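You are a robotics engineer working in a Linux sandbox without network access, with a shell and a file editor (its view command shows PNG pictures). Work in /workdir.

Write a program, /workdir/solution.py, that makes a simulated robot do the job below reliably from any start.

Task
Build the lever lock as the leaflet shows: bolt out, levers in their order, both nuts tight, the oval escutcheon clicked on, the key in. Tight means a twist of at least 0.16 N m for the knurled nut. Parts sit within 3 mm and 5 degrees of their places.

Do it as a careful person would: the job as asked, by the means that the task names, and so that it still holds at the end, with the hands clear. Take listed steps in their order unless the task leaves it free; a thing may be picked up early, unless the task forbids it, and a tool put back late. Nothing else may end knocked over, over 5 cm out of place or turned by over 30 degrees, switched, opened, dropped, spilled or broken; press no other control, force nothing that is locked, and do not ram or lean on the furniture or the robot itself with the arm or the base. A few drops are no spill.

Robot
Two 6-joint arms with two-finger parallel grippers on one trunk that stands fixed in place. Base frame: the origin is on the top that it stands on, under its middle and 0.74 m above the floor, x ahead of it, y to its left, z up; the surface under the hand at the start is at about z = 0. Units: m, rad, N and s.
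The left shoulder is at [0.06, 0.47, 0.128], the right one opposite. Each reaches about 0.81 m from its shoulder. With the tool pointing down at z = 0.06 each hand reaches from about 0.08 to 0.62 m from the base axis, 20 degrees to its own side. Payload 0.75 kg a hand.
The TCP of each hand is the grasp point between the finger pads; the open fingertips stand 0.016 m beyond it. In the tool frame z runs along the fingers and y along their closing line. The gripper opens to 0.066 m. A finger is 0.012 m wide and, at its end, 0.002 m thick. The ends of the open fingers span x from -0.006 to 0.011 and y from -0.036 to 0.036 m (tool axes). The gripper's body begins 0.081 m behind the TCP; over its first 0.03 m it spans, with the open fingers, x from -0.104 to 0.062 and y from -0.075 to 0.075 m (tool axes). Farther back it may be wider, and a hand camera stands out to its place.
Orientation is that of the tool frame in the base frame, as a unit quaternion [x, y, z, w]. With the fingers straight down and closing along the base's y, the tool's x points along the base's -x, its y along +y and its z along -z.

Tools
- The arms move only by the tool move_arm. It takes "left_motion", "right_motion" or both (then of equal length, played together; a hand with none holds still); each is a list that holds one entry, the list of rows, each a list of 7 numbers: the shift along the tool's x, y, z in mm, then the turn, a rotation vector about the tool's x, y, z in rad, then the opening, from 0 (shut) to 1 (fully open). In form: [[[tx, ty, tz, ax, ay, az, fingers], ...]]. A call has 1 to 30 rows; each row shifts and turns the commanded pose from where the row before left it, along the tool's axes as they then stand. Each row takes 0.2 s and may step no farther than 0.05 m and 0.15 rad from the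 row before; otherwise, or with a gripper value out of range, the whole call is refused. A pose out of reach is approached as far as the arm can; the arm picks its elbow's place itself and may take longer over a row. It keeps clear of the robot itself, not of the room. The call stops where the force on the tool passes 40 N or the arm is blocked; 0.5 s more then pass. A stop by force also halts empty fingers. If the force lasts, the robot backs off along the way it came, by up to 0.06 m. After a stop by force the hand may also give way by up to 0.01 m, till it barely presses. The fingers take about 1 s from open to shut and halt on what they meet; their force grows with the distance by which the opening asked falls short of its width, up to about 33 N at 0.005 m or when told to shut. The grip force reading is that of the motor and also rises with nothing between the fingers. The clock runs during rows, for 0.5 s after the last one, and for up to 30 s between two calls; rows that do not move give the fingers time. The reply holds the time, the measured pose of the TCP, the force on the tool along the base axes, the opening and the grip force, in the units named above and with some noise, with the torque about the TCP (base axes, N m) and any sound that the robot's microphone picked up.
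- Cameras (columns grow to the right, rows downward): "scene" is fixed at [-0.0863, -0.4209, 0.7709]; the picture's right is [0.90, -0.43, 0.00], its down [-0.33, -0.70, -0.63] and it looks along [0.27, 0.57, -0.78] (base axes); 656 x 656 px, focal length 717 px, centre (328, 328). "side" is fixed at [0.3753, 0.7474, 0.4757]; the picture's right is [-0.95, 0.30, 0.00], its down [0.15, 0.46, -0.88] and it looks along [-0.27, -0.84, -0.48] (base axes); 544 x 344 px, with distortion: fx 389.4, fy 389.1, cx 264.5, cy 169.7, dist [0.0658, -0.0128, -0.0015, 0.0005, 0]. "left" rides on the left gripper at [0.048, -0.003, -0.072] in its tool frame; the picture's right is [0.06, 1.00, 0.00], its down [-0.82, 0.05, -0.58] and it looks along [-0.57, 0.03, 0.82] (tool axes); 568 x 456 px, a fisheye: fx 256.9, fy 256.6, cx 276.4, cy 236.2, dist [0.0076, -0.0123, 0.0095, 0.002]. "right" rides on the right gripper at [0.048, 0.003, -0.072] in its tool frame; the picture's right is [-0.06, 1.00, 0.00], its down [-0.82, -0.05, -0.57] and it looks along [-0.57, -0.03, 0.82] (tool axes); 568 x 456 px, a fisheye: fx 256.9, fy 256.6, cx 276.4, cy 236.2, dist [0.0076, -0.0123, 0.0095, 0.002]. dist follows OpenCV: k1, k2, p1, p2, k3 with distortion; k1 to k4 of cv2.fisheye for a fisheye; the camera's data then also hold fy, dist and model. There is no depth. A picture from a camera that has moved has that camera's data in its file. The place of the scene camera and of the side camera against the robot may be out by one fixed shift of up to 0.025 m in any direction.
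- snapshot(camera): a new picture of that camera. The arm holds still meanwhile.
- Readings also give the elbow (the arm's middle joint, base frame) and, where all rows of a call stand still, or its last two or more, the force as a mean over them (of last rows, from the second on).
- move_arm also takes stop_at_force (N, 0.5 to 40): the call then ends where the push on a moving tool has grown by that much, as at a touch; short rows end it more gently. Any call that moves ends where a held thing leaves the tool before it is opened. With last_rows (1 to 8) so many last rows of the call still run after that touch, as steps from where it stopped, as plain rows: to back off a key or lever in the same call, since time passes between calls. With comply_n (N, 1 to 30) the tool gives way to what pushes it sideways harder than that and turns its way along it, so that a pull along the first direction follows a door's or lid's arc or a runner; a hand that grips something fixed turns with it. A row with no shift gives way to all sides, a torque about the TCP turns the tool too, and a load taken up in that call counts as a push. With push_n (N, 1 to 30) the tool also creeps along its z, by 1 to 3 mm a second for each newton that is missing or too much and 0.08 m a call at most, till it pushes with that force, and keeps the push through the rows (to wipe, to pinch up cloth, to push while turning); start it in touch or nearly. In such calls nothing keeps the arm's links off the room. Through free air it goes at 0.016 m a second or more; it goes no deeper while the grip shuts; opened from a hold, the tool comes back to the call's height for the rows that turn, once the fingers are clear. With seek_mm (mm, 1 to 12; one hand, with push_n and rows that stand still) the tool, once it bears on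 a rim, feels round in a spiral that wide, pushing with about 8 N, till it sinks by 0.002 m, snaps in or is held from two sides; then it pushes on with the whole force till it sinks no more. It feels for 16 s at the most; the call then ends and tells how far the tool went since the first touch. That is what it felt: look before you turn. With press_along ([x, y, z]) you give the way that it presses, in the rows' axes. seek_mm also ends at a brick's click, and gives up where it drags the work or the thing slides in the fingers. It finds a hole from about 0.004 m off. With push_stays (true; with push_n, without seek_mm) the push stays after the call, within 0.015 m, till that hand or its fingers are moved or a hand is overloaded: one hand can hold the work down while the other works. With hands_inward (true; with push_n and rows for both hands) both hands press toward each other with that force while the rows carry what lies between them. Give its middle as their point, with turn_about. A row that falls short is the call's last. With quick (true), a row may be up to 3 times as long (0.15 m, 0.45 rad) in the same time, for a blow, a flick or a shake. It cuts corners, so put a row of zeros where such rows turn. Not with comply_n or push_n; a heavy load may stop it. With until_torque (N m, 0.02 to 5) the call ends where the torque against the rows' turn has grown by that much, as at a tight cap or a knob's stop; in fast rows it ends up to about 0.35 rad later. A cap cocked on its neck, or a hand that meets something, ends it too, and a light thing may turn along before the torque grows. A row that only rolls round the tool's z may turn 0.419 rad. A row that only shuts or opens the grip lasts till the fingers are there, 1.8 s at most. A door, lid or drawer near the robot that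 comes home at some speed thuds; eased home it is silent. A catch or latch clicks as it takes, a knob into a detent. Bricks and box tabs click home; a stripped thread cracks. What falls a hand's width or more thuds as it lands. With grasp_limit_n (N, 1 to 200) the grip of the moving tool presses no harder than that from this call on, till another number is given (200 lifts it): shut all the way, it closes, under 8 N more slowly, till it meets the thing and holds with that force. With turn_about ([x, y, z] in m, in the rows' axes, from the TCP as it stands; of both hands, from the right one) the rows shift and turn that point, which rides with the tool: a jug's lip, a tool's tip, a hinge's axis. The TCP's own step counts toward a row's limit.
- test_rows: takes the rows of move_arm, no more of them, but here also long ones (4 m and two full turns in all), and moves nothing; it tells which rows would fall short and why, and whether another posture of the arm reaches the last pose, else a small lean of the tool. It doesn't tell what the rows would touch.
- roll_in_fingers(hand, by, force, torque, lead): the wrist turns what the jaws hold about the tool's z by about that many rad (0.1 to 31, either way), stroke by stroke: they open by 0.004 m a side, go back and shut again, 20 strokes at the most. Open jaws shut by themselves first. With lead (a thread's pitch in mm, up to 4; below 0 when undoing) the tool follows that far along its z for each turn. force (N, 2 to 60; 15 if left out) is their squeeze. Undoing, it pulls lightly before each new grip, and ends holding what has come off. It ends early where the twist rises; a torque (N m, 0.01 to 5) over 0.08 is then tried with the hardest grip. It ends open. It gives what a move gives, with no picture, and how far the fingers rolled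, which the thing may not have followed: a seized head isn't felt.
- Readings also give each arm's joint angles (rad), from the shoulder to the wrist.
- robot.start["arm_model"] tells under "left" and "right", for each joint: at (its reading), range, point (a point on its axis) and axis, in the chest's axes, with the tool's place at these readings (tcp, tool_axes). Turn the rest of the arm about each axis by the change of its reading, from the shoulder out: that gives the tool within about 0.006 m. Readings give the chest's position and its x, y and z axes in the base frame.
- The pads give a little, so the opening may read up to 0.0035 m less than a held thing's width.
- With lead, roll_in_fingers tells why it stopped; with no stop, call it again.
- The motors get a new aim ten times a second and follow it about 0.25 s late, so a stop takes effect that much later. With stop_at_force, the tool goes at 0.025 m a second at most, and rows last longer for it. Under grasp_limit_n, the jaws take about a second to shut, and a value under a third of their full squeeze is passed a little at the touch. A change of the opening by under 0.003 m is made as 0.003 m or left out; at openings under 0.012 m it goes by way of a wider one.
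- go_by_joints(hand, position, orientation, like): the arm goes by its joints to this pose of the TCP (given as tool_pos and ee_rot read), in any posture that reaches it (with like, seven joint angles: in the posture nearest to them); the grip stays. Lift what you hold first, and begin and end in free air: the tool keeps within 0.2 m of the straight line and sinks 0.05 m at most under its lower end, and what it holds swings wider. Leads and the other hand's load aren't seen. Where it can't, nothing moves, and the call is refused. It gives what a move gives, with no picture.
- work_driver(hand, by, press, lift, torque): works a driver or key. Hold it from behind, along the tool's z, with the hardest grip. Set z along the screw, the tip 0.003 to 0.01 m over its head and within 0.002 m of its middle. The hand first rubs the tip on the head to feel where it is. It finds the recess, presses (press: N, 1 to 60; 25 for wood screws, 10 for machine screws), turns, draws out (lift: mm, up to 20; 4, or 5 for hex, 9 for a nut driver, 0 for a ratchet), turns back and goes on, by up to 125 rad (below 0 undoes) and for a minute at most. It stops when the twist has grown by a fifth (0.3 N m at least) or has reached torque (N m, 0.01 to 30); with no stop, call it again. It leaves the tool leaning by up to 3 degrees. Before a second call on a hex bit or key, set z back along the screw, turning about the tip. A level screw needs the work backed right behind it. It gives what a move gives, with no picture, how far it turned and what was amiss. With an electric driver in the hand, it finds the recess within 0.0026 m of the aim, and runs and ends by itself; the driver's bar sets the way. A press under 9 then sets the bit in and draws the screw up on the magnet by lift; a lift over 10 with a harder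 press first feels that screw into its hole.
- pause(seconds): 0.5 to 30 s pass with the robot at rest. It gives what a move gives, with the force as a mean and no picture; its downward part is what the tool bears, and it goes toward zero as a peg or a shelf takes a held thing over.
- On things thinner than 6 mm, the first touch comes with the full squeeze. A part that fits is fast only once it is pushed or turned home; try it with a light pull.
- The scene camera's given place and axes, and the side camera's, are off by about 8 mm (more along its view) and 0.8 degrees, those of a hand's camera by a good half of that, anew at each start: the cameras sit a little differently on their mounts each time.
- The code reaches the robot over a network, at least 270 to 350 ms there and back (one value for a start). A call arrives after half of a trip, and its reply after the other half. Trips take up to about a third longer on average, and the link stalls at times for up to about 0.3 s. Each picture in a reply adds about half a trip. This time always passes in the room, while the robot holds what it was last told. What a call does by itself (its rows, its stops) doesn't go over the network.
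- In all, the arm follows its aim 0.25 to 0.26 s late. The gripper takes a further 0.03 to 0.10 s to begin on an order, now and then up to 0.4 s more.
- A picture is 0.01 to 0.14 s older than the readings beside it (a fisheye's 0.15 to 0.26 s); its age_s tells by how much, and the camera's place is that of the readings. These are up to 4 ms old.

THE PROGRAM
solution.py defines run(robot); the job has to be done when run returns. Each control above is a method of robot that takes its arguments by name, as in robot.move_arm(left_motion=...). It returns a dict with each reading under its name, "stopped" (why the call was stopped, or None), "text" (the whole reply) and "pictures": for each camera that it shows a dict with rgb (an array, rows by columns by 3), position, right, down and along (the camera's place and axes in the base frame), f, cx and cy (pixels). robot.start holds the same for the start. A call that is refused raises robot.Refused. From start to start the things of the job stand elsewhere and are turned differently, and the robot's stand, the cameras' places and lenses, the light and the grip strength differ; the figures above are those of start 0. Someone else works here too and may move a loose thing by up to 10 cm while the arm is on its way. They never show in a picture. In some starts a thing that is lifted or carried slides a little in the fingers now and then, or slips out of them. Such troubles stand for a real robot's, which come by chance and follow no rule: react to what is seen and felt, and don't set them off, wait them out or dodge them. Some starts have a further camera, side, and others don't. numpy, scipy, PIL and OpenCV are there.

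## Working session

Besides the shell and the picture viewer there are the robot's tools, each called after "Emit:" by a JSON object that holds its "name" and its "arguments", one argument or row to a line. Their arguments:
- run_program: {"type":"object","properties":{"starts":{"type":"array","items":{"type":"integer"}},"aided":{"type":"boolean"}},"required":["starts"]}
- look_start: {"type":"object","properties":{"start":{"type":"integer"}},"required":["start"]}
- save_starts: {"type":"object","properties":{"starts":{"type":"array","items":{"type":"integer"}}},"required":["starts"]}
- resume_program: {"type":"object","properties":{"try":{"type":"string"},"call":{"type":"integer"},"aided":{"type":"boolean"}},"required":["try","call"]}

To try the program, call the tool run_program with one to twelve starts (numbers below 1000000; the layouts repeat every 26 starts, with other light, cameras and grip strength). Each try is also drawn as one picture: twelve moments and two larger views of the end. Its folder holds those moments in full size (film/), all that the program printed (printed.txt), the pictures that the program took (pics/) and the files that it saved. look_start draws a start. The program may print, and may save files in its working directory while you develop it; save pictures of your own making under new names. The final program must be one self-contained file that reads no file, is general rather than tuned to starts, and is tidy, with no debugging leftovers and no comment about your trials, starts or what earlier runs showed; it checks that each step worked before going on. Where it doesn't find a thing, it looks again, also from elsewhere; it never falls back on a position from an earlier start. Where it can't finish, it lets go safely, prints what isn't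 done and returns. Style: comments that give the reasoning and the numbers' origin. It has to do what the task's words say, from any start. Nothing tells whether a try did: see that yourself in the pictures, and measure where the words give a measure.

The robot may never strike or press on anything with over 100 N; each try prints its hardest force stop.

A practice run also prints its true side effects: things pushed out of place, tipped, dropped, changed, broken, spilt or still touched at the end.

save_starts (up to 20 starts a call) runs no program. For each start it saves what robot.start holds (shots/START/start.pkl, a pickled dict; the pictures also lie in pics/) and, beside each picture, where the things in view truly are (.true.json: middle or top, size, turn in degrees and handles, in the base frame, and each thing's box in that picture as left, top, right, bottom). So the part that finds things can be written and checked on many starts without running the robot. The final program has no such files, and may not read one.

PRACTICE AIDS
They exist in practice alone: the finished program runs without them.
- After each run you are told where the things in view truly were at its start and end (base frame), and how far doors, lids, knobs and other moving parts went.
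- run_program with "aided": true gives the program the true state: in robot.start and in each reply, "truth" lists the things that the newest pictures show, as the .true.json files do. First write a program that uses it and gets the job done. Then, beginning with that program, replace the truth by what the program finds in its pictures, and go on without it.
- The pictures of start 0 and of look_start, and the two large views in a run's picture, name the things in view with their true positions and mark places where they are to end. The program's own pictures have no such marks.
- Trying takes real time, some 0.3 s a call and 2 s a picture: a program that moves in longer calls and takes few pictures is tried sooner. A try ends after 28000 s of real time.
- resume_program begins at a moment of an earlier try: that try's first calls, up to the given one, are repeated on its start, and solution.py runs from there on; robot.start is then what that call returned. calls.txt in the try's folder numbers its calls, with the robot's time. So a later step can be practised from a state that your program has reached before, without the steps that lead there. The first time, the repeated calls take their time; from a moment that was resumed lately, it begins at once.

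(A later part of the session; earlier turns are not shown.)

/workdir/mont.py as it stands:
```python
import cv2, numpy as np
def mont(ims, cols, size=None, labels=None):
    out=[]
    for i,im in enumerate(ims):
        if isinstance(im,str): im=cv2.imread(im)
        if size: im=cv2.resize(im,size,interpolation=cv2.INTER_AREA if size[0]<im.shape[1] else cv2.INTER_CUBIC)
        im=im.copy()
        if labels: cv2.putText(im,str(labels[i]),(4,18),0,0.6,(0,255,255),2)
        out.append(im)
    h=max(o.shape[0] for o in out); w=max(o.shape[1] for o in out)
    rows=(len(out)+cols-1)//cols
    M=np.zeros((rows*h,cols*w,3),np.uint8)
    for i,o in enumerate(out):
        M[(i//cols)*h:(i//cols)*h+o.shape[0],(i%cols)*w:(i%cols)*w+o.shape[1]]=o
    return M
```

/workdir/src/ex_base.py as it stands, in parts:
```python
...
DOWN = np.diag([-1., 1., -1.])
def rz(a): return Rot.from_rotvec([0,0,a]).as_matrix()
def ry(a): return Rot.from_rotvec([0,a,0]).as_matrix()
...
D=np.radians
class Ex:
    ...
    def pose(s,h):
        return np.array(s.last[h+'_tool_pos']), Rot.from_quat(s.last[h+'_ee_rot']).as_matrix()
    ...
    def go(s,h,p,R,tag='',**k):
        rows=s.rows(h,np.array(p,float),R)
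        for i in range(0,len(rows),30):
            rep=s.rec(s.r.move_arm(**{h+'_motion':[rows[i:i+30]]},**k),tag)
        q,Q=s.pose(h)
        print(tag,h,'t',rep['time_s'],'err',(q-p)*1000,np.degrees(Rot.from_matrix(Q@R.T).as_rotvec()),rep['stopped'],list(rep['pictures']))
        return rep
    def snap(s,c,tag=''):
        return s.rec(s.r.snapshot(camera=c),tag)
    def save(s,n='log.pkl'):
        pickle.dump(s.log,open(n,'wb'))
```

```bash
cd /workdir; ls runs/004_start0 runs/004_start0/pics; cat runs/004_start0/calls.txt | head -30; head -c 1500 runs/004_start0/printed.txt
```

```text
runs/004_start0:
calls.txt
film
film.png
log.pkl
pics
printed.txt
solution.py

runs/004_start0/pics:
000_left.json
000_left.png
000_right.json
000_right.png
000_scene.json
000_scene.png
000_side.json
000_side.png
003_left.json
003_left.png
005_scene.json
005_scene.png
007_left.json
007_left.png
009_left.json
009_left.png
012_left.json
012_left.png
014_left.json
014_left.png
016_left.json
016_left.png
019_left.json
019_left.png
021_left.json
021_left.png
023_left.json
023_left.png
026_left.json
026_left.png
028_left.json
028_left.png
1 0.9 s move_arm
2 2.0 s move_arm
3 2.3 s snapshot
4 4.5 s move_arm
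5 4.9 s snapshot
6 7.1 s move_arm
7 7.5 s snapshot
8 9.1 s move_arm
9 9.4 s snapshot
10 11.0 s move_arm
11 11.3 s snapshot
12 12.6 s move_arm
13 12.9 s snapshot
14 14.1 s move_arm
15 14.5 s snapshot
16 16.2 s move_arm
17 16.5 s snapshot
18 18.3 s move_arm
19 18.7 s snapshot
20 20.3 s move_arm
21 20.6 s snapshot
22 22.4 s move_arm
23 22.8 s snapshot
24 24.6 s move_arm
25 24.9 s snapshot
['Refused', 'start']
/workdir/runs/004_start0 ['.link', 'solution.py', 'printed.txt', 'pics']
1.0038633346557617 [0.3019, 0.1854, 0.2844] [0.002, 1.0, 0.009, -0.007] []
1.0612127780914307 [0.302, 0.1854, 0.2844] [0.002, 1.0, 0.009, -0.007] []
time_s: 2.0
left_tool_pos: [0.302, 0.1854, 0.2844]
left_ee_rot: [0.002, 1.0, 0.009, -0.007]
left_wrist_force: [-0.5, 1.2, -0.5]
left_mean force: [-0.8, 1.27, -0.53]
left_torque: [-0.04, -0.01, 0.0]
left_opening: 0.066
left_finger_force: 0.0
left_joint angles: [0.866, 0.084, 0.0, 1.279, 0.0, 1.801, 0.862]
left_elbow: [0.1151, 0.406, 0.4221]
right_tool_pos: [0.342, -0.084, 0.2203]
right_ee_rot: [-0.004, 1.0, -0.009, -0.005]
right_wrist_force: [1.4, 1.8, 0.9]
right_mean force: [1.51, 1.69, 1.32]
right_torque: [-0.03, 0.06, 0.04]
right_opening: 0.066
right_finger_force: 0.0
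right_joint angles: [0.941, 0.459, 0.0, 0.946, -0.002, 1.758, 0.932]
right_elbow: [0.17, -0.32, 0.371]
left joints allow a turn about the tool's z of: [3.84, -2.094]
chest position: [-0.0001, 0.0, 0.1281]
chest axes: [[1.0, 0.0, 0.0], [0.0, 1.0, 0.0], [0.0, 0.0, 1.0]]
['stopped', 'text', 'time_s', 'left_tool_pos', 'left_ee_rot', 'left_wrist_force', 'left_mean force', 'left_torque', 'left_opening', 'left_finger_force', 'left_joint angles', 'left_elbow', 'right_tool_pos', 'right_ee_rot', 'right_wrist_force', 'right_mean force', 'right_torque', 'right_opening', 'right_finger_force', 'right_joint angles', 'right_elbow', "left joints allow a turn about the tool's z of", 'chest
```

View /workdir/runs/004_start0/film.png

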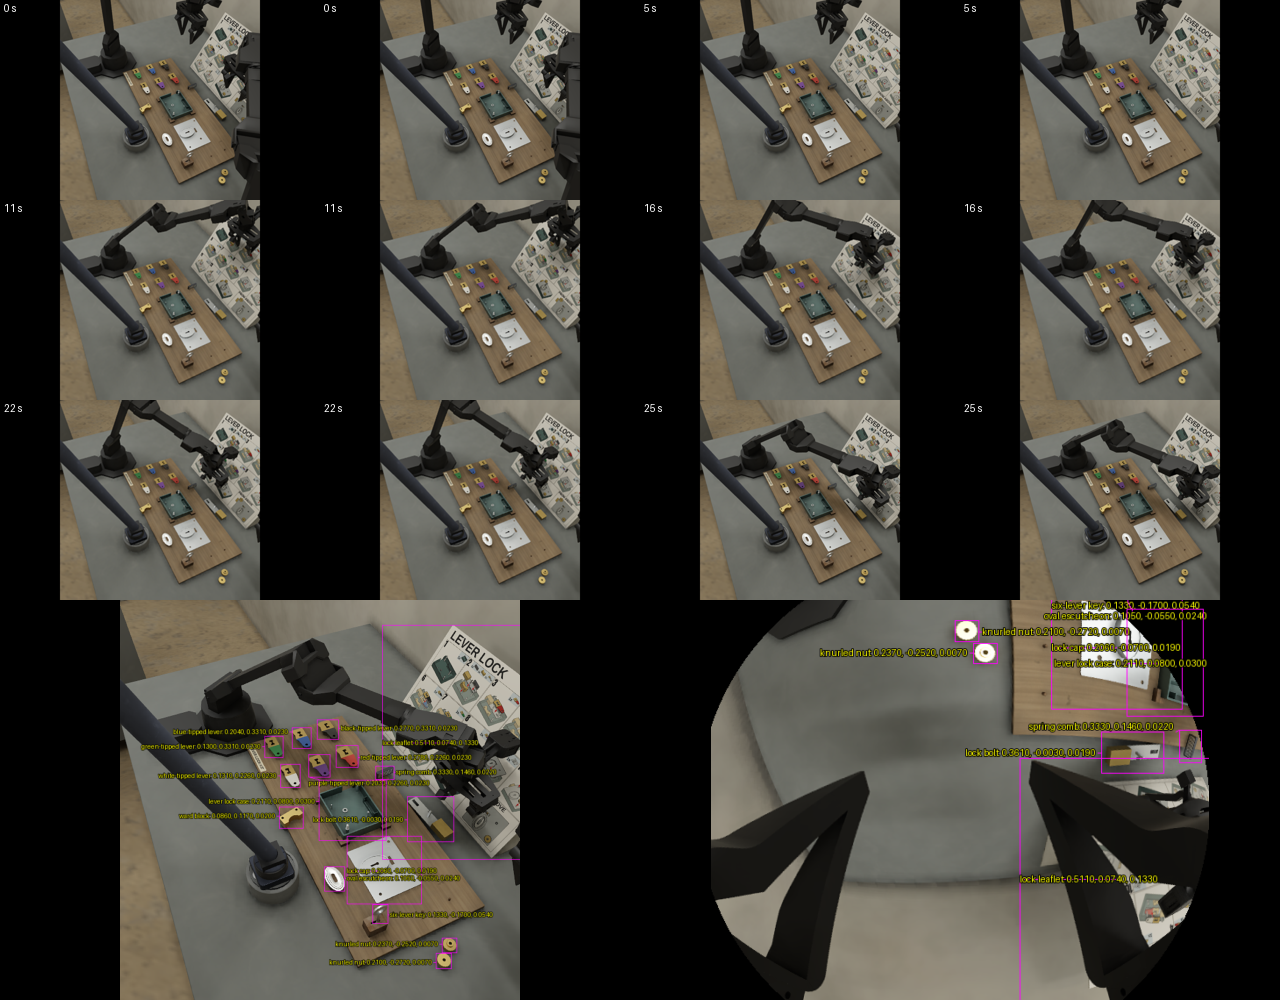

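```bash
cd /workdir; python3 -c "
from mont import *
ims=[cv2.rotate(cv2.imread(f'runs/004_start0/pics/{i:03d}_left.png'),cv2.ROTATE_180) for i in (7,9,12,19,21,23,26,28)]
cv2.imwrite('v/a.png',mont(ims[:4],2,size=(994,798)))
cv2.imwrite('v/b.png',mont(ims[4:],2,size=(994,798)))
"
```

```text
(no output)
```

View /workdir/v/a.png

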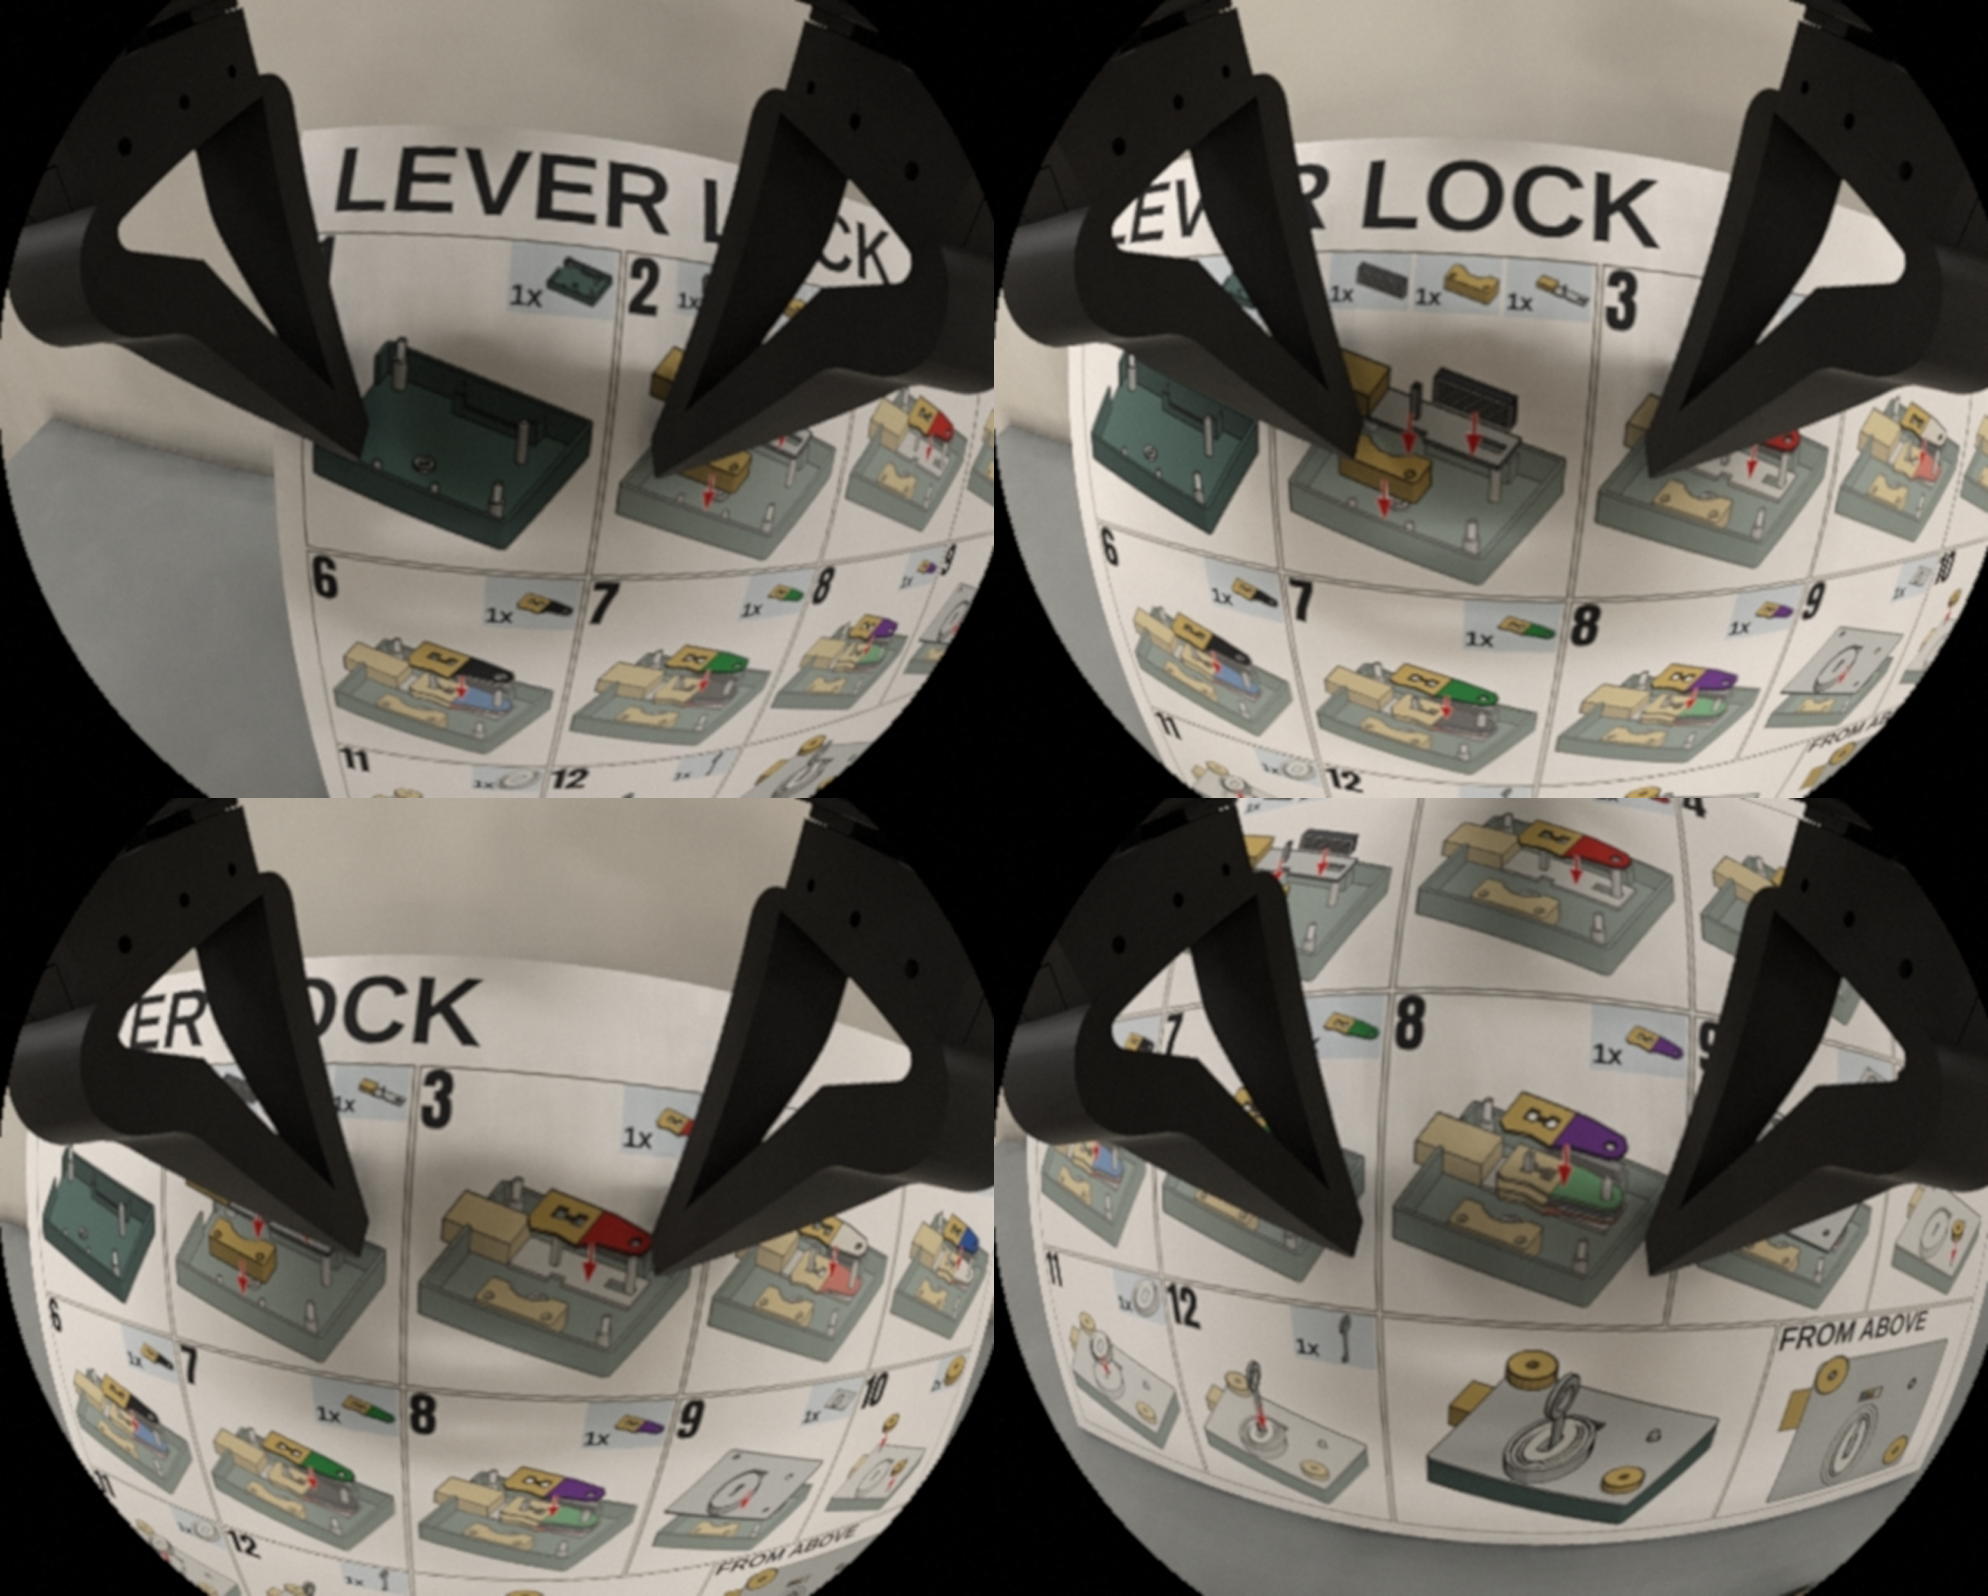

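View /workdir/v/b.png

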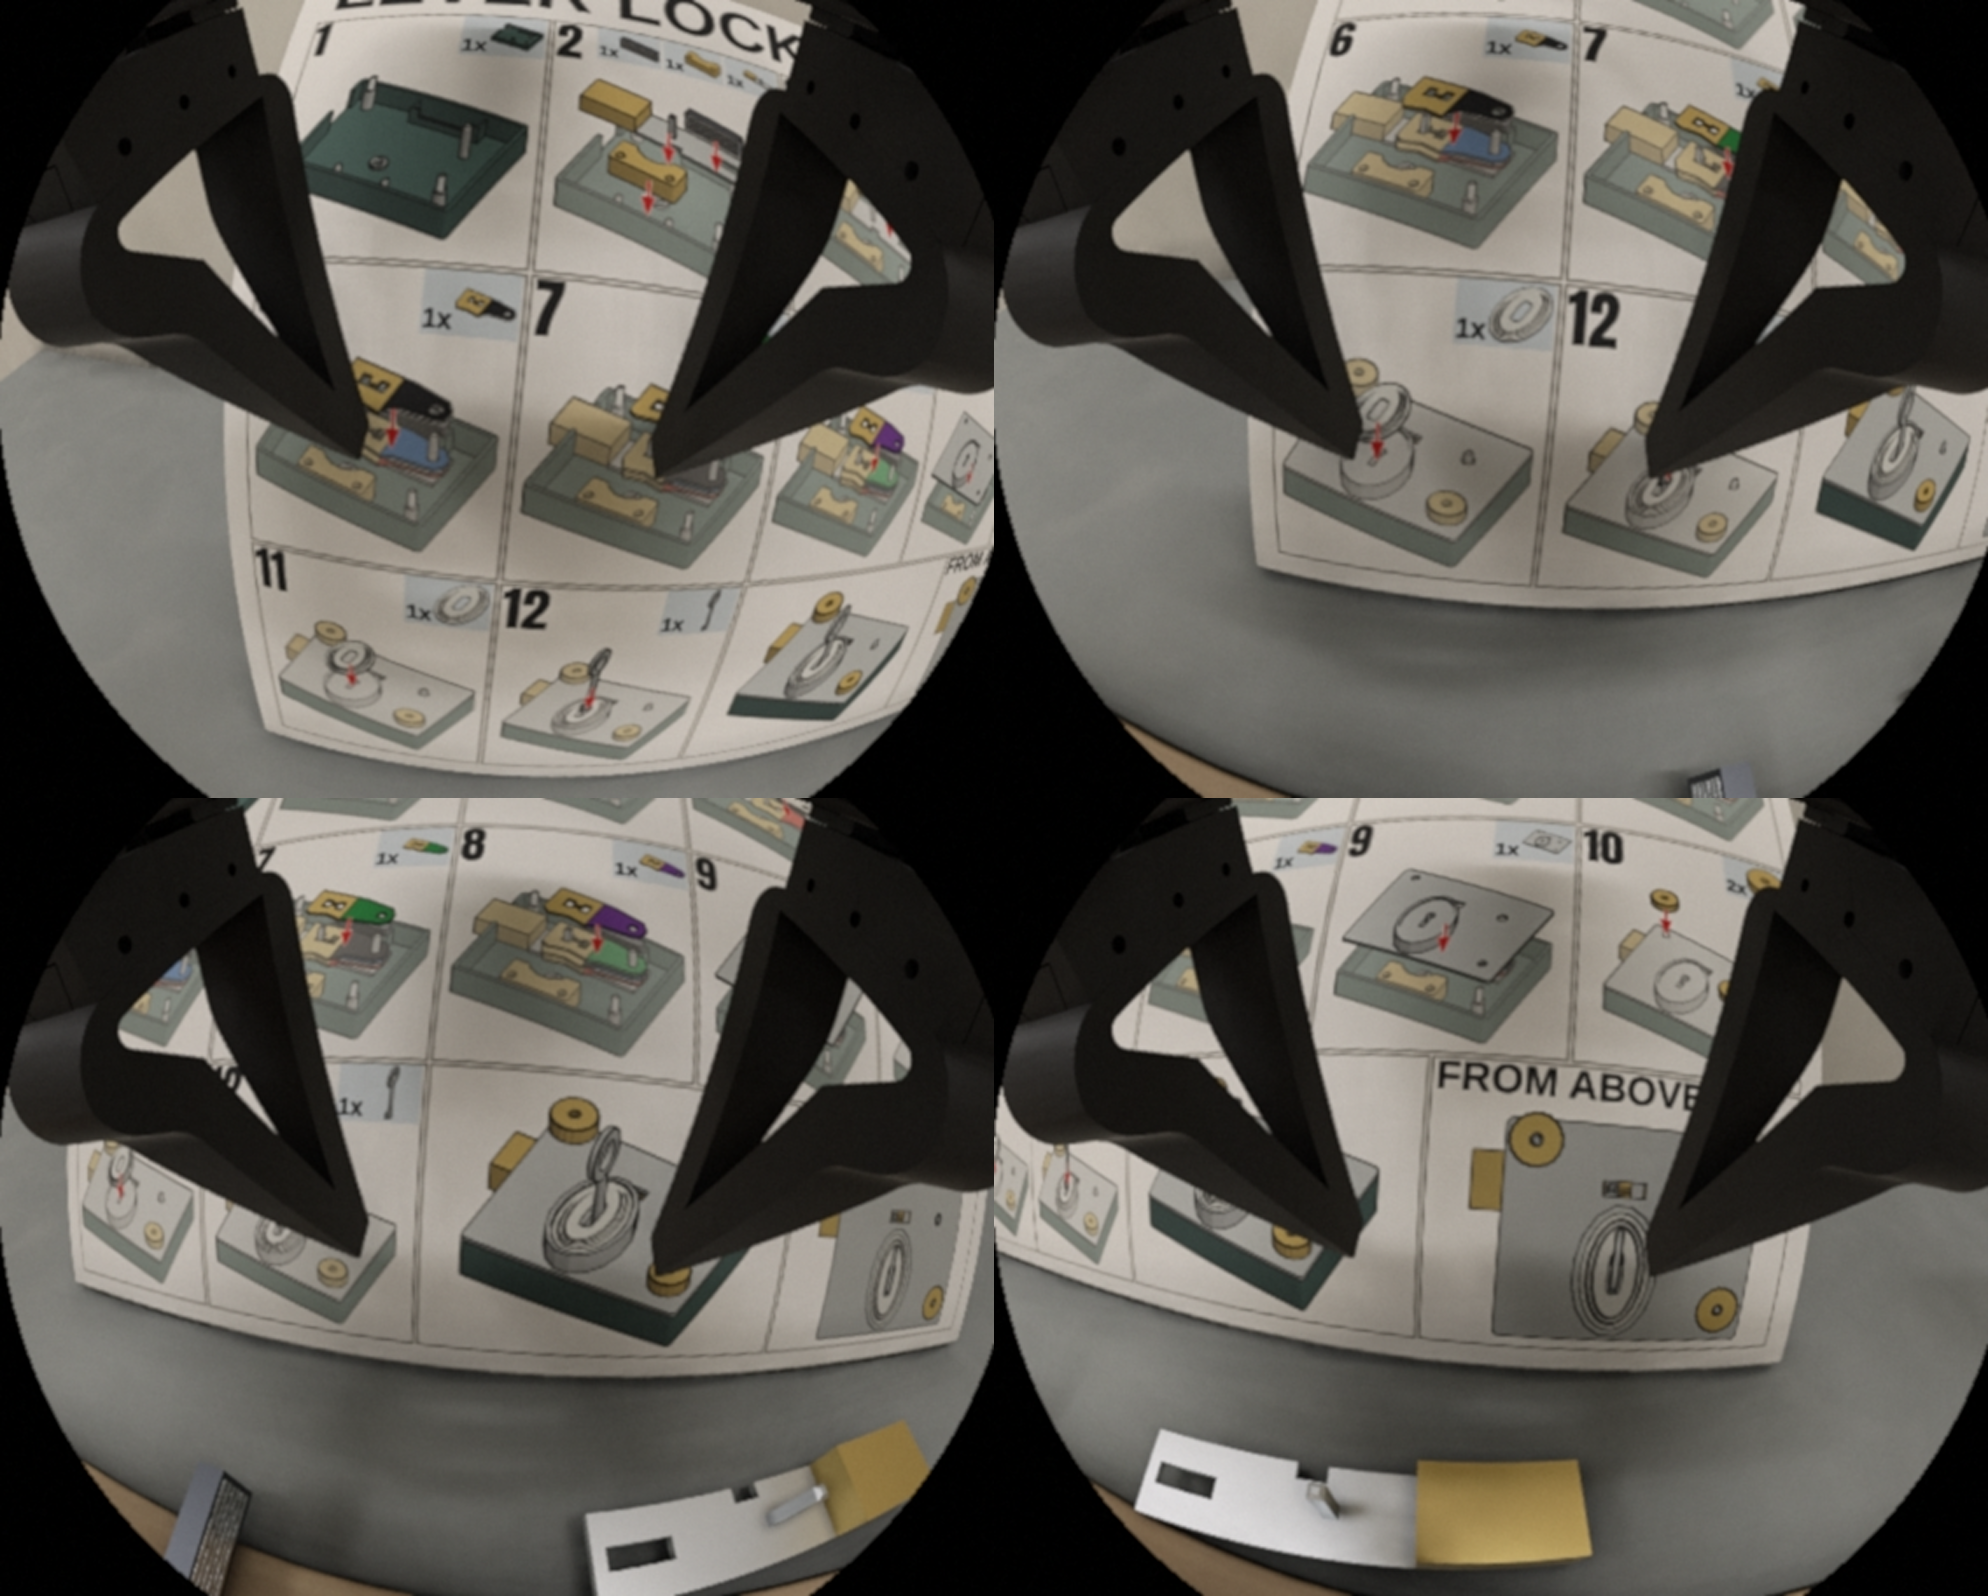

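```bash
cd /workdir; python3 - <<'E'
import cv2,numpy as np,pickle
from scipy import ndimage as ni
for s in list(range(28))+[52]:
    st=pickle.load(open(f'shots/{s}/start.pkl','rb'))
    o=[]
    for c in ('left','right','scene'):
        im=st['pictures'][c]['rgb'].astype(np.float32).mean(2)
        g=np.hypot(cv2.Sobel(im,cv2.CV_32F,1,0),cv2.Sobel(im,cv2.CV_32F,0,1))
        b=cv2.GaussianBlur(im,(0,0),2)
        g2=np.hypot(cv2.Sobel(b,cv2.CV_32F,1,0),cv2.Sobel(b,cv2.CV_32F,0,1))
        m=(g2>np.percentile(g2,99))
        noise=np.median(np.abs(im-cv2.GaussianBlur(im,(0,0),1)))
        o.append(f"{c} sharp {np.percentile(g[m]/g2[m],90):.2f} noise {noise:.2f} mean {im.mean():.0f}")
    p=st['pictures']['scene']
    print(s,' | '.join(o), p.get('model'), st['pictures']['left']['dist'], st['pictures']['left']['cx'])
E
```

```text
0 left sharp 2.18 noise 0.58 mean 99 | right sharp 2.39 noise 1.25 mean 86 | scene sharp 3.90 noise 0.85 mean 82 None [ 0.0076 -0.0123  0.0095  0.002 ] 276.4
1 left sharp 2.27 noise 0.54 mean 103 | right sharp 2.40 noise 0.67 mean 84 | scene sharp 3.95 noise 1.47 mean 97 None [ 0.0076 -0.0123  0.0095  0.002 ] 276.4
2 left sharp 2.59 noise 1.22 mean 124 | right sharp 3.06 noise 0.59 mean 90 | scene sharp 3.07 noise 0.62 mean 114 None [ 0.0076 -0.0123  0.0095  0.002 ] 276.4
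3 left sharp 2.69 noise 0.80 mean 104 | right sharp 2.17 noise 0.81 mean 118 | scene sharp 3.51 noise 1.27 mean 112 None [ 0.0076 -0.0123  0.0095  0.002 ] 276.4
4 left sharp 2.38 noise 0.62 mean 120 | right sharp 2.71 noise 0.87 mean 122 | scene sharp 3.34 noise 1.09 mean 102 None [ 0.0076 -0.0123  0.0095  0.002 ] 276.4
5 left sharp 2.50 noise 0.55 mean 141 | right sharp 2.01 noise 1.09 mean 119 | scene sharp 3.14 noise 1.51 mean 120 None [ 0.0076 -0.0123  0.0095  0.002 ] 276.4
6 left sharp 2.35 noise 0.48 mean 123 | right sharp 1.97 noise 1.35 mean 108 | scene sharp 3.29 noise 0.73 mean 116 None [ 0.0076 -0.0123  0.0095  0.002 ] 276.4
7 left sharp 2.59 noise 1.07 mean 105 | right sharp 2.41 noise 0.56 mean 110 | scene sharp 3.53 noise 0.69 mean 91 None [ 0.0076 -0.0123  0.0095  0.002 ] 276.4
8 left sharp 2.15 noise 1.22 mean 98 | right sharp 3.00 noise 0.70 mean 106 | scene sharp 4.15 noise 1.32 mean 109 None [ 0.0076 -0.0123  0.0095  0.002 ] 276.4
9 left sharp 2.58 noise 1.32 mean 111 | right sharp 2.86 noise 0.58 mean 84 | scene sharp 3.02 noise 1.16 mean 111 None [ 0.0076 -0.0123  0.0095  0.002 ] 276.4
10 left sharp 2.01 noise 1.01 mean 98 | right sharp 2.57 noise 1.06 mean 102 | scene sharp 3.07 noise 1.37 mean 112 None [ 0.0076 -0.0123  0.0095  0.002 ] 276.4
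11 left sharp 2.25 noise 0.67 mean 135 | right sharp 2.31 noise 1.36 mean 128 | scene sharp 3.01 noise 1.19 mean 112 None [ 0.0076 -0.0123  0.0095  0.002 ] 276.4
12 left sharp 2.57 noise 0.55 mean 106 | right sharp 2.92 noise 0.51 mean 98 | scene sharp 3.05 noise 0.85 mean 100 None [ 0.0076 -0.0123  0.0095  0.002 ] 276.4
13 left sharp 2.94 noise 0.63 mean 92 | right sharp 2.58 noise 0.54 mean 85 | scene sharp 3.54 noise 0.80 mean 97 None [ 0.0076 -0.0123  0.0095  0.002 ] 276.4
14 left sharp 2.49 noise 0.60 mean 104 | right sharp 3.05 noise 0.65 mean 101 | scene sharp 3.69 noise 0.53 mean 120 None [ 0.0076 -0.0123  0.0095  0.002 ] 276.4
15 left sharp 2.13 noise 0.57 mean 102 | right sharp 2.59 noise 0.98 mean 103 | scene sharp 4.21 noise 0.58 mean 113 None [ 0.0076 -0.0123  0.0095  0.002 ] 276.4
16 left sharp 2.46 noise 0.56 mean 123 | right sharp 2.89 noise 1.14 mean 113 | scene sharp 2.95 noise 0.72 mean 130 None [ 0.0076 -0.0123  0.0095  0.002 ] 276.4
17 left sharp 2.85 noise 0.53 mean 108 | right sharp 2.22 noise 0.48 mean 120 | scene sharp 3.30 noise 0.94 mean 139 None [ 0.0076 -0.0123  0.0095  0.002 ] 276.4
18 left sharp 2.60 noise 1.10 mean 117 | right sharp 2.17 noise 0.76 mean 122 | scene sharp 3.99 noise 1.10 mean 115 None [ 0.0076 -0.0123  0.0095  0.002 ] 276.4
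19 left sharp 2.26 noise 0.57 mean 121 | right sharp 3.10 noise 0.57 mean 108 | scene sharp 3.75 noise 0.72 mean 127 None [ 0.0076 -0.0123  0.0095  0.002 ] 276.4
20 left sharp 2.23 noise 0.77 mean 109 | right sharp 2.63 noise 0.81 mean 119 | scene sharp 4.18 noise 0.71 mean 117 None [ 0.0076 -0.0123  0.0095  0.002 ] 276.4
21 left sharp 2.78 noise 0.55 mean 111 | right sharp 2.09 noise 0.82 mean 85 | scene sharp 2.92 noise 0.48 mean 105 None [ 0.0076 -0.0123  0.0095  0.002 ] 276.4
22 left sharp 2.18 noise 0.48 mean 114 | right sharp 2.22 noise 0.46 mean 117 | scene sharp 4.21 noise 1.27 mean 133 None [ 0.0076 -0.0123  0.0095  0.002 ] 276.4
23 left sharp 2.43 noise 0.56 mean 104 | right sharp 1.93 noise 0.86 mean 120 | scene sharp 3.17 noise 0.61 mean 98 None [ 0.0076 -0.0123  0.0095  0.002 ] 276.4
24 left sharp 2.41 noise 1.23 mean 80 | right sharp 2.36 noise 0.81 mean 129 | scene sharp 2.84 noise 0.50 mean 107 None [ 0.0076 -0.0123  0.0095  0.002 ] 276.4
25 left sharp 2.34 noise 0.43 mean 93 | right sharp 2.59 noise 0.46 mean 96 | scene sharp 4.06 noise 0.70 mean 81 None [ 0.0076 -0.0123  0.0095  0.002 ] 276.4
26 left sharp 2.55 noise 0.53 mean 111 | right sharp 3.01 noise 0.82 mean 114 | scene sharp 4.21 noise 1.47 mean 112 None [ 0.0076 -0.0123  0.0095  0.002 ] 276.4
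27 left sharp 2.83 noise 0.58 mean 134 | right sharp 2.30 noise 0.92 mean 125 | scene sharp 3.72 noise 1.21 mean 152 None [ 0.0076 -0.0123  0.0095  0.002 ] 276.4
52 left sharp 2.23 noise 1.22 mean 103 | right sharp 1.96 noise 0.92 mean 111 | scene sharp 3.49 noise 0.84 mean 107 None [ 0.0076 -0.0123  0.0095  0.002 ] 276.4
```

```bash
cd /workdir; cat >> src/ex_base.py <<'E'
CAM=np.array([0.048,0.,-0.072])
def truthof(st,name):
    return [t for t in st['truth'] if t['name']==name]
def view(e,h,P,yaw,pitch,dist,tag,lookang=35):
    """tool pitched by `pitch` (35 = camera straight down), P seen `lookang` deg off the tool's z at dist"""
    R=rz(D(yaw))@ry(D(pitch))@DOWN
    d=R@np.array([-np.sin(D(lookang)),0,np.cos(D(lookang))])
    p=np.array(P)-d*dist-R@CAM
    e.go(h,p,R,tag)
    q,Q=e.pose(h)
    if np.linalg.norm(q-p)>0.004: e.go(h,p,R,tag)
    e.snap(h,tag)
E
cat > src/ex2.py <<'E'
def run(robot):
    e=Ex(robot); st=robot.start
    T=st['truth']; print(type(T), T if isinstance(T,dict) else T[0])
    if isinstance(T,dict): T=T['things']
    def c(n,i=0): return np.array([t for t in T if t['name']==n][i]['centre'])
    e.go('right',[0.27,-0.3,0.2],DOWN)
    case=c('lever lock case')
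    L='left'
    view(e,L,case,0,0,0.2,'case',15)
    view(e,L,case,0,0,0.135,'case',10)
    view(e,L,case,-90,15,0.15,'case',20)
    view(e,L,case,-90,35,0.15,'case',30)
    view(e,L,case,-135,0,0.16,'case',25)
    view(e,L,case,-180,0,0.16,'case',25)
    view(e,L,case,-180,-25,0.15,'case',20)
    view(e,L,case,-90,-25,0.15,'case',20)
    view(e,L,case,0,-25,0.15,'case',20)
    view(e,L,case,70,0,0.16,'case',25)
    for n in ('red','purple','white','green','blue','black'):
        view(e,L,c(n+'-tipped lever'),0,15,0.11,n,15)
    view(e,L,c('black-tipped lever')+[0,0,0.01],0,-35,0.13,'blackside',25)
    view(e,L,c('ward block'),0,15,0.115,'ward',15)
    view(e,L,c('ward block')+[0,0,0.01],0,-25,0.13,'ward',20)
    view(e,L,c('oval escutcheon'),0,15,0.11,'esc',15)
    view(e,L,c('oval escutcheon')+[0,0,0.01],0,-30,0.13,'esc',20)
    e.go(L,[0.28,0.3,0.2],DOWN)
    L='right'
    view(e,L,c('lock cap'),0,10,0.16,'cap',10)
    view(e,L,c('lock cap'),90,0,0.16,'cap',20)
    view(e,L,c('lock cap'),90,-30,0.16,'cap',20)
    view(e,L,c('lock bolt'),0,15,0.125,'bolt',15)
    view(e,L,c('lock bolt'),180,15,0.125,'bolt',15)
    view(e,L,c('lock bolt'),90,-25,0.15,'bolt',20)
    view(e,L,c('spring comb'),90,10,0.125,'comb',10)
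    view(e,L,c('spring comb'),90,-25,0.135,'comb',20)
    view(e,L,c('knurled nut',0),90,10,0.125,'nut',10)
    view(e,L,c('knurled nut',0),90,-30,0.135,'nut',20)
    view(e,L,c('knurled nut',1),90,10,0.125,'nut',10)
    view(e,L,c('knurled nut',1),90,-30,0.135,'nut',20)
    e.go(L,[0.25,-0.25,0.16],rz(D(90))@DOWN)
    view(e,L,c('six-lever key')+[0,0,0.02],90,-45,0.15,'key',20)
    e.go(L,e.pose(L)[0]+[0,0,0.06],e.pose(L)[1])
    view(e,L,c('six-lever key')+[0,0,0.04],90,10,0.13,'key',10)
    e.save()
E
cat src/ex_base.py src/ex2.py > solution.py
```

```text
(no output)
```

Emit:
{"name": "run_program", "arguments": {
  "starts": [2],
  "aided": true
}}

```text
start 2: the program ran to its end; ended at 135 s after 101 calls; force stops 0; side effects: none; picture: runs/005_start2/film.png
truly, at the start (base frame, m): lock bolt middle [0.355, -0.003, 0.025], turned -90.0 degrees; red-tipped lever middle [0.328, 0.276, 0.023], turned -90.0 degrees; white-tipped lever middle [0.181, 0.276, 0.023], turned -90.0 degrees; blue-tipped lever middle [0.254, 0.381, 0.023], turned -90.0 degrees; black-tipped lever middle [0.327, 0.381, 0.023], turned -90.0 degrees; green-tipped lever middle [0.18, 0.381, 0.023], turned -90.0 degrees; purple-tipped lever middle [0.253, 0.276, 0.023], turned -90.0 degrees; spring comb middle [0.414, -0.037, 0.004], turned 25.0 degrees; ward block middle [0.17, 0.071, 0.02], turned 102.0 degrees; lock cap middle [0.256, -0.02, 0.019], turned -90.0 degrees; six-lever key middle [0.183, -0.12, 0.054], turned -90.0 degrees; knurled nut middle [0.363, -0.134, 0.019], turned -123.0 degrees; knurled nut middle [0.283, -0.178, 0.012], turned 159.0 degrees; oval escutcheon middle [0.155, -0.005, 0.024], turned 0.0 degrees; lever lock case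 middle [0.261, 0.13, 0.03], turned -90.0 degrees; lock kit board middle [0.255, 0.13, 0.019], turned -90.0 degrees
truly, at the end (base frame, m): lock bolt middle [0.355, -0.003, 0.025], turned -90.0 degrees; red-tipped lever middle [0.328, 0.276, 0.023], turned -90.0 degrees; white-tipped lever middle [0.181, 0.276, 0.023], turned -90.0 degrees; blue-tipped lever middle [0.254, 0.381, 0.023], turned -90.0 degrees; black-tipped lever middle [0.327, 0.381, 0.023], turned -90.0 degrees; green-tipped lever middle [0.18, 0.381, 0.023], turned -90.0 degrees; purple-tipped lever middle [0.253, 0.276, 0.023], turned -90.0 degrees; spring comb middle [0.414, -0.037, 0.004], turned 25.0 degrees; ward block middle [0.17, 0.071, 0.02], turned 102.0 degrees; lock cap middle [0.256, -0.02, 0.019], turned -90.0 degrees; six-lever key middle [0.183, -0.12, 0.054], turned -90.0 degrees; knurled nut middle [0.363, -0.134, 0.019], turned -123.0 degrees; knurled nut middle [0.283, -0.178, 0.012], turned 159.0 degrees; oval escutcheon middle [0.155, -0.005, 0.024], turned 0.0 degrees; lever lock case middle [0.261, 0.13, 0.03], turned -90.0 degrees; lock kit board middle [0.255, 0.13, 0.019], turned -90.0 degrees
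.0178  0.2807] None []
 left t 78.2 err [-4.8  3.7 -1.5] [-0.8021  0.8021  0.    ] None []
cap right t 80.7 err [-0.0681 -2.5     0.8413] [-0.571  -0.2442  0.05  ] None []
cap right t 84.5 err [ 0.8     4.3232 -8.3508] [-0.5669  0.081  -0.7288] None []
cap right t 85.7 err [-0.8     0.7232  0.5492] [ 0.081  -0.081   0.6483] None []
cap right t 87.9 err [-1.      0.7979  1.3078] [-0.0797 -0.0476  0.4907] None []
bolt right t 92.2 err [-6.0295 -3.4     2.57  ] [ 1.124  -0.4088  2.3941] None []
bolt right t 93.3 err [-5.9295 -3.9    -4.53  ] [ 0.7928 -0.0532  1.6301] None []
bolt right t 95.0 err [49.8295 -7.     -5.83  ] [   0.0813    0.9611 -175.2261] None []
bolt right t 96.1 err [49.3295 -9.8    -1.73  ] [   0.3751    0.704  -171.1536] None []
bolt right t 100.0 err [-3.      2.9347 -2.8975] [ 0.1631 -0.1052  0.4747] None []
bolt right t 101.1 err [-1.6    -0.9653 -2.9975] [-0.2674  0.3603  0.2458] None []
comb right t 103.6 err [-3.9    -6.7681 15.2413] [ 6.1898 -0.2494 -0.0596] None []
comb right t 104.7 err [-3.4    -6.0681 16.9413] [ 6.4328 -0.4918 -0.0384] None []
comb right t 107.1 err [-1.7     0.7281 -7.7909] [-1.3312  0.4396  0.2635] None []
comb right t 108.2 err [-1.9     1.8281 -1.6909] [ 0.4972  0.4042 -0.3255] None []
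nut right t 110.8 err [ 1.3    -3.4681  8.7413] [ 1.3268 -0.7472 -0.1785] None []
nut right t 111.8 err [ 0.1    -1.2681 -0.0587] [-0.3815 -0.1543  0.0948] None []
nut right t 114.7 err [ 0.7     4.7468 -4.5225] [-0.4922  0.4069  0.3608] None []
nut right t 115.7 err [-1.6     0.2468  0.4775] [ 0.2544  0.2558 -0.0154] None []
nut right t 118.4 err [ 0.5    -4.2681  4.1413] [ 0.4324 -0.9964 -0.238 ] None []
nut right t 119.4 err [ 1.3    -0.3681 -0.1587] [-0.3081 -0.1231 -0.4774] None []
nut right t 122.1 err [ 0.1     5.3468 -2.5225] [-0.4139  0.3173  1.008 ] None []
nut right t 123.2 err [-1.4     0.6468  0.8775] [ 0.5884  0.0056 -0.3341] None []
 right t 125.4 err [-0.6 -5.  -4.8] [-0.3242  0.6483 -0.3242] None []
key right t 127.5 err [2.8    2.7934 6.0778] [-0.0282 -1.2519  0.2706] None []
key right t 128.6 err [-1.9     1.6934  2.7778] [ 0.5887 -0.      0.    ] None []
 right t 130.6 err [ -1.6  -2.  -36.8] [-1.1281  1.8274 -0.3746] stopped in row 2 (right hand): the arm was blocked (upper arm on something outside); the commanded pose is now the measured one []
key right t 133.0 err [ 2.     -2.8681 -3.5587] [-0.2202  0.1402 -0.2562] None []
key right t 134.1 err [ 0.1    -0.3681  0.9413] [-0.3081 -0.3896  0.1968] None []
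```

```bash
cd /workdir; cat > logs.py <<'E'
import pickle,cv2,numpy as np
def pics(run):
    L=pickle.load(open(f'/workdir/runs/{run}/log.pkl','rb'))
    out=[];last=None
    for tag,rep in L:
        if 'left_tool_pos' in rep: last=rep
        for c,p in rep['pictures'].items():
            out.append((tag,c,p,last))
    return out
def bgr(p): return np.ascontiguousarray(p['rgb'][:,:,::-1])
E
python3 -c "
from mont import *; from logs import *
P=pics('005_start2')
print([(i,p[0]) for i,p in enumerate(P)])
ims=[cv2.rotate(bgr(p[2]),cv2.ROTATE_180) for p in P]
cv2.imwrite('v/a.png',mont(ims[:9],3,size=(664,533),labels=range(9)))
"; head -50 runs/005_start2/printed.txt | cut -c1-150
```

```text
[(0, 'case'), (1, 'case'), (2, 'case'), (3, 'case'), (4, 'case'), (5, 'case'), (6, 'case'), (7, 'case'), (8, 'case'), (9, 'case'), (10, 'red'), (11, 'purple'), (12, 'white'), (13, 'green'), (14, 'blue'), (15, 'black'), (16, 'blackside'), (17, 'ward'), (18, 'ward'), (19, 'esc'), (20, 'esc'), (21, 'cap'), (22, 'cap'), (23, 'cap'), (24, 'bolt'), (25, 'bolt'), (26, 'bolt'), (27, 'comb'), (28, 'comb'), (29, 'nut'), (30, 'nut'), (31, 'nut'), (32, 'nut'), (33, 'key'), (34, 'key')]
<class 'list'> {'name': 'lock bolt', 'centre': [0.355, -0.003, 0.025], 'size': [0.117, 0.026, 0.026], 'yaw': -90.0, 'tilt': 0, 'foot_top_z': [0.012, 0
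 right t 2.5 err [ 2.  -0.6 -1. ] [ 0.5729  0.3438 -0.3438] None []
case left t 4.4 err [ 1.7638 -0.3     5.8148] [-0.3438 -0.3438  0.1146] None []
case left t 5.5 err [ 0.5638 -0.2    -1.0852] [ 0.1146 -0.1146  0.    ] None []
case left t 7.3 err [-2.8575 -1.4     0.751 ] [0. 0. 0.] None []
case left t 11.2 err [ 1.2     4.2561 -6.0592] [0.4464 0.5688 0.6471] None []
case left t 12.3 err [ 0.8     0.9561 -2.1592] [ 0.2857 -0.129  -0.2623] None []
case left t 14.3 err [-1.3    -1.8048  1.8814] [-0.6158  0.1218 -0.3864] None []
case left t 17.1 err [-0.3727 -3.0727 -2.2092] [ 0.9606 -0.2224  0.178 ] None []
case left t 19.8 err [-2.6189  3.6     3.0908] [-0.4584 -0.1146  0.1146] None []
case left t 20.9 err [ 0.1811 -0.9     0.0908] [-0.4584 -0.     -0.4584] None []
case left t 23.1 err [ 0.7653  0.     -0.5975] [ 0.4721 -0.1784  0.0127] None []
case left t 27.1 err [ 3.8    -2.0347 -1.0975] [-0.4972  0.4923 -0.0261] None []
case left t 28.1 err [ 0.9    -0.6347  0.2025] [0.1709 0.0526 0.2373] None []
case left t 32.0 err [-0.8653  5.3     0.6025] [ 0.2237 -0.1819  0.0496] None []
case left t 33.2 err [-0.4653  0.6     0.0025] [ 0.3107 -0.2937  0.1862] None []
case left t 36.6 err [-4.1899 -2.5642 -0.5092] [-0.0939 -0.0657 -1.3488] None []
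case left t 37.8 err [-0.3899 -1.2642 -0.4092] [-0.2909  0.2158  0.3031] None []
red left t 41.1 err [-4.2295 -0.5     0.37  ] [-0.5321  0.4013  1.2258] None []
red left t 42.2 err [ 0.7705  0.3    -0.03  ] [-0.0299 -0.0532 -0.2273] None []
purple left t 44.1 err [ 5.9705  0.7    -1.73  ] [ 0.3948  0.0605 -0.5145] None []
purple left t 45.2 err [-0.1295  0.6    -0.43  ] [ 0.     -0.0681  0.    ] None []
white left t 47.0 err [ 1.6705 -2.      3.07  ] [-0.015  -0.4089 -0.1136] None []
white left t 48.1 err [-2.2295 -0.1     0.47  ] [0.0299 0.0605 0.2273] None []
green left t 50.1 err [-1.2295 -2.4    -1.23  ] [-0.6514 -0.0681  0.3168] None []
blue left t 52.1 err [-6.6295  1.1     0.07  ] [-0.1286  0.4013 -0.0987] None []
blue left t 53.2 err [ 1.4705 -0.2    -0.43  ] [ 0.0687  0.2877 -0.3558] None []
black left t 55.1 err [-1.1295 -1.9     0.37  ] [0.2422 0.1741 0.0837] None []
blackside left t 58.0 err [ 7.4665  3.9    -0.2527] [-0.2008 -0.2754  1.018 ] None []
blackside left t 59.0 err [0.5665 0.4    0.9473] [-0.1152 -0.6378 -0.3968] None []
ward left t 62.3 err [-2.1295  7.2    -7.53  ] [ 1.2341 -0.068  -0.278 ] None []
ward left t 63.4 err [-1.2295 -1.8    -0.03  ] [ 0.0837  0.2877 -0.2422] None []
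ward left t 66.2 err [-0.6074 -3.7    -3.2554] [0.1119 0.2903 0.0248] None []
ward left t 67.2 err [ 1.3926 -0.9     0.0446] [-0.0744 -0.4055  0.3355] None []
esc left t 69.9 err [-3.7295  3.5     4.57  ] [-0.1585 -0.5225 -0.3259] None []
esc left t 71.1 err [-3.2295 -0.8     0.07  ] [ 0.1675  0.0605 -0.4845] None []
esc left t 73.8 err [ 5.7166 -2.     -5.6086] [0.3834 0.4545 0.34  ] None []
esc left t 74.9 err [ 3.2166 -0.3    -1.3086] [ 0.162  -0.0178  0.2807] None []
 left t 78.2 err [-4.8  3.7 -1.5] [-0.8021  0.8021  0.    ] None []
cap right t 80.7 err [-0.0681 -2.5     0.8413] [-0.571  -0.2442  0.05  ] None []
cap right t 84.5 err [ 0.8     4.3232 -8.3508] [-0.5669  0.081  -0.7288] None []
cap right t 85.7 err [-0.8     0.7232  0.5492] [ 0.081  -0.081   0.6483] None []
cap right t 87.9 err [-1.      0.7979  1.3078] [-0.0797 -0.0476  0.4907] None []
bolt right t 92.2 err [-6.0295 -3.4     2.57  ] [ 1.124  -0.4088  2.3941] None []
bolt right t 93.3 err [-5.9295 -3.9    -4.53  ] [ 0.7928 -0.0532  1.6301] None []
bolt right t 95.0 err [49.8295 -7.     -5.83  ] [   0.0813    0.9611 -175.2261] None []
bolt right t 96.1 err [49.3295 -9.8    -1.73  ] [   0.3751    0.704  -171.1536] None []
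bolt right t 100.0 err [-3.      2.9347 -2.8975] [ 0.1631 -0.1052  0.4747] None []
bolt right t 101.1 err [-1.6    -0.9653 -2.9975] [-0.2674  0.3603  0.2458] None []
comb right t 103.6 err [-3.9    -6.7681 15.2413] [ 6.1898 -0.2494 -0.0596] None []
```

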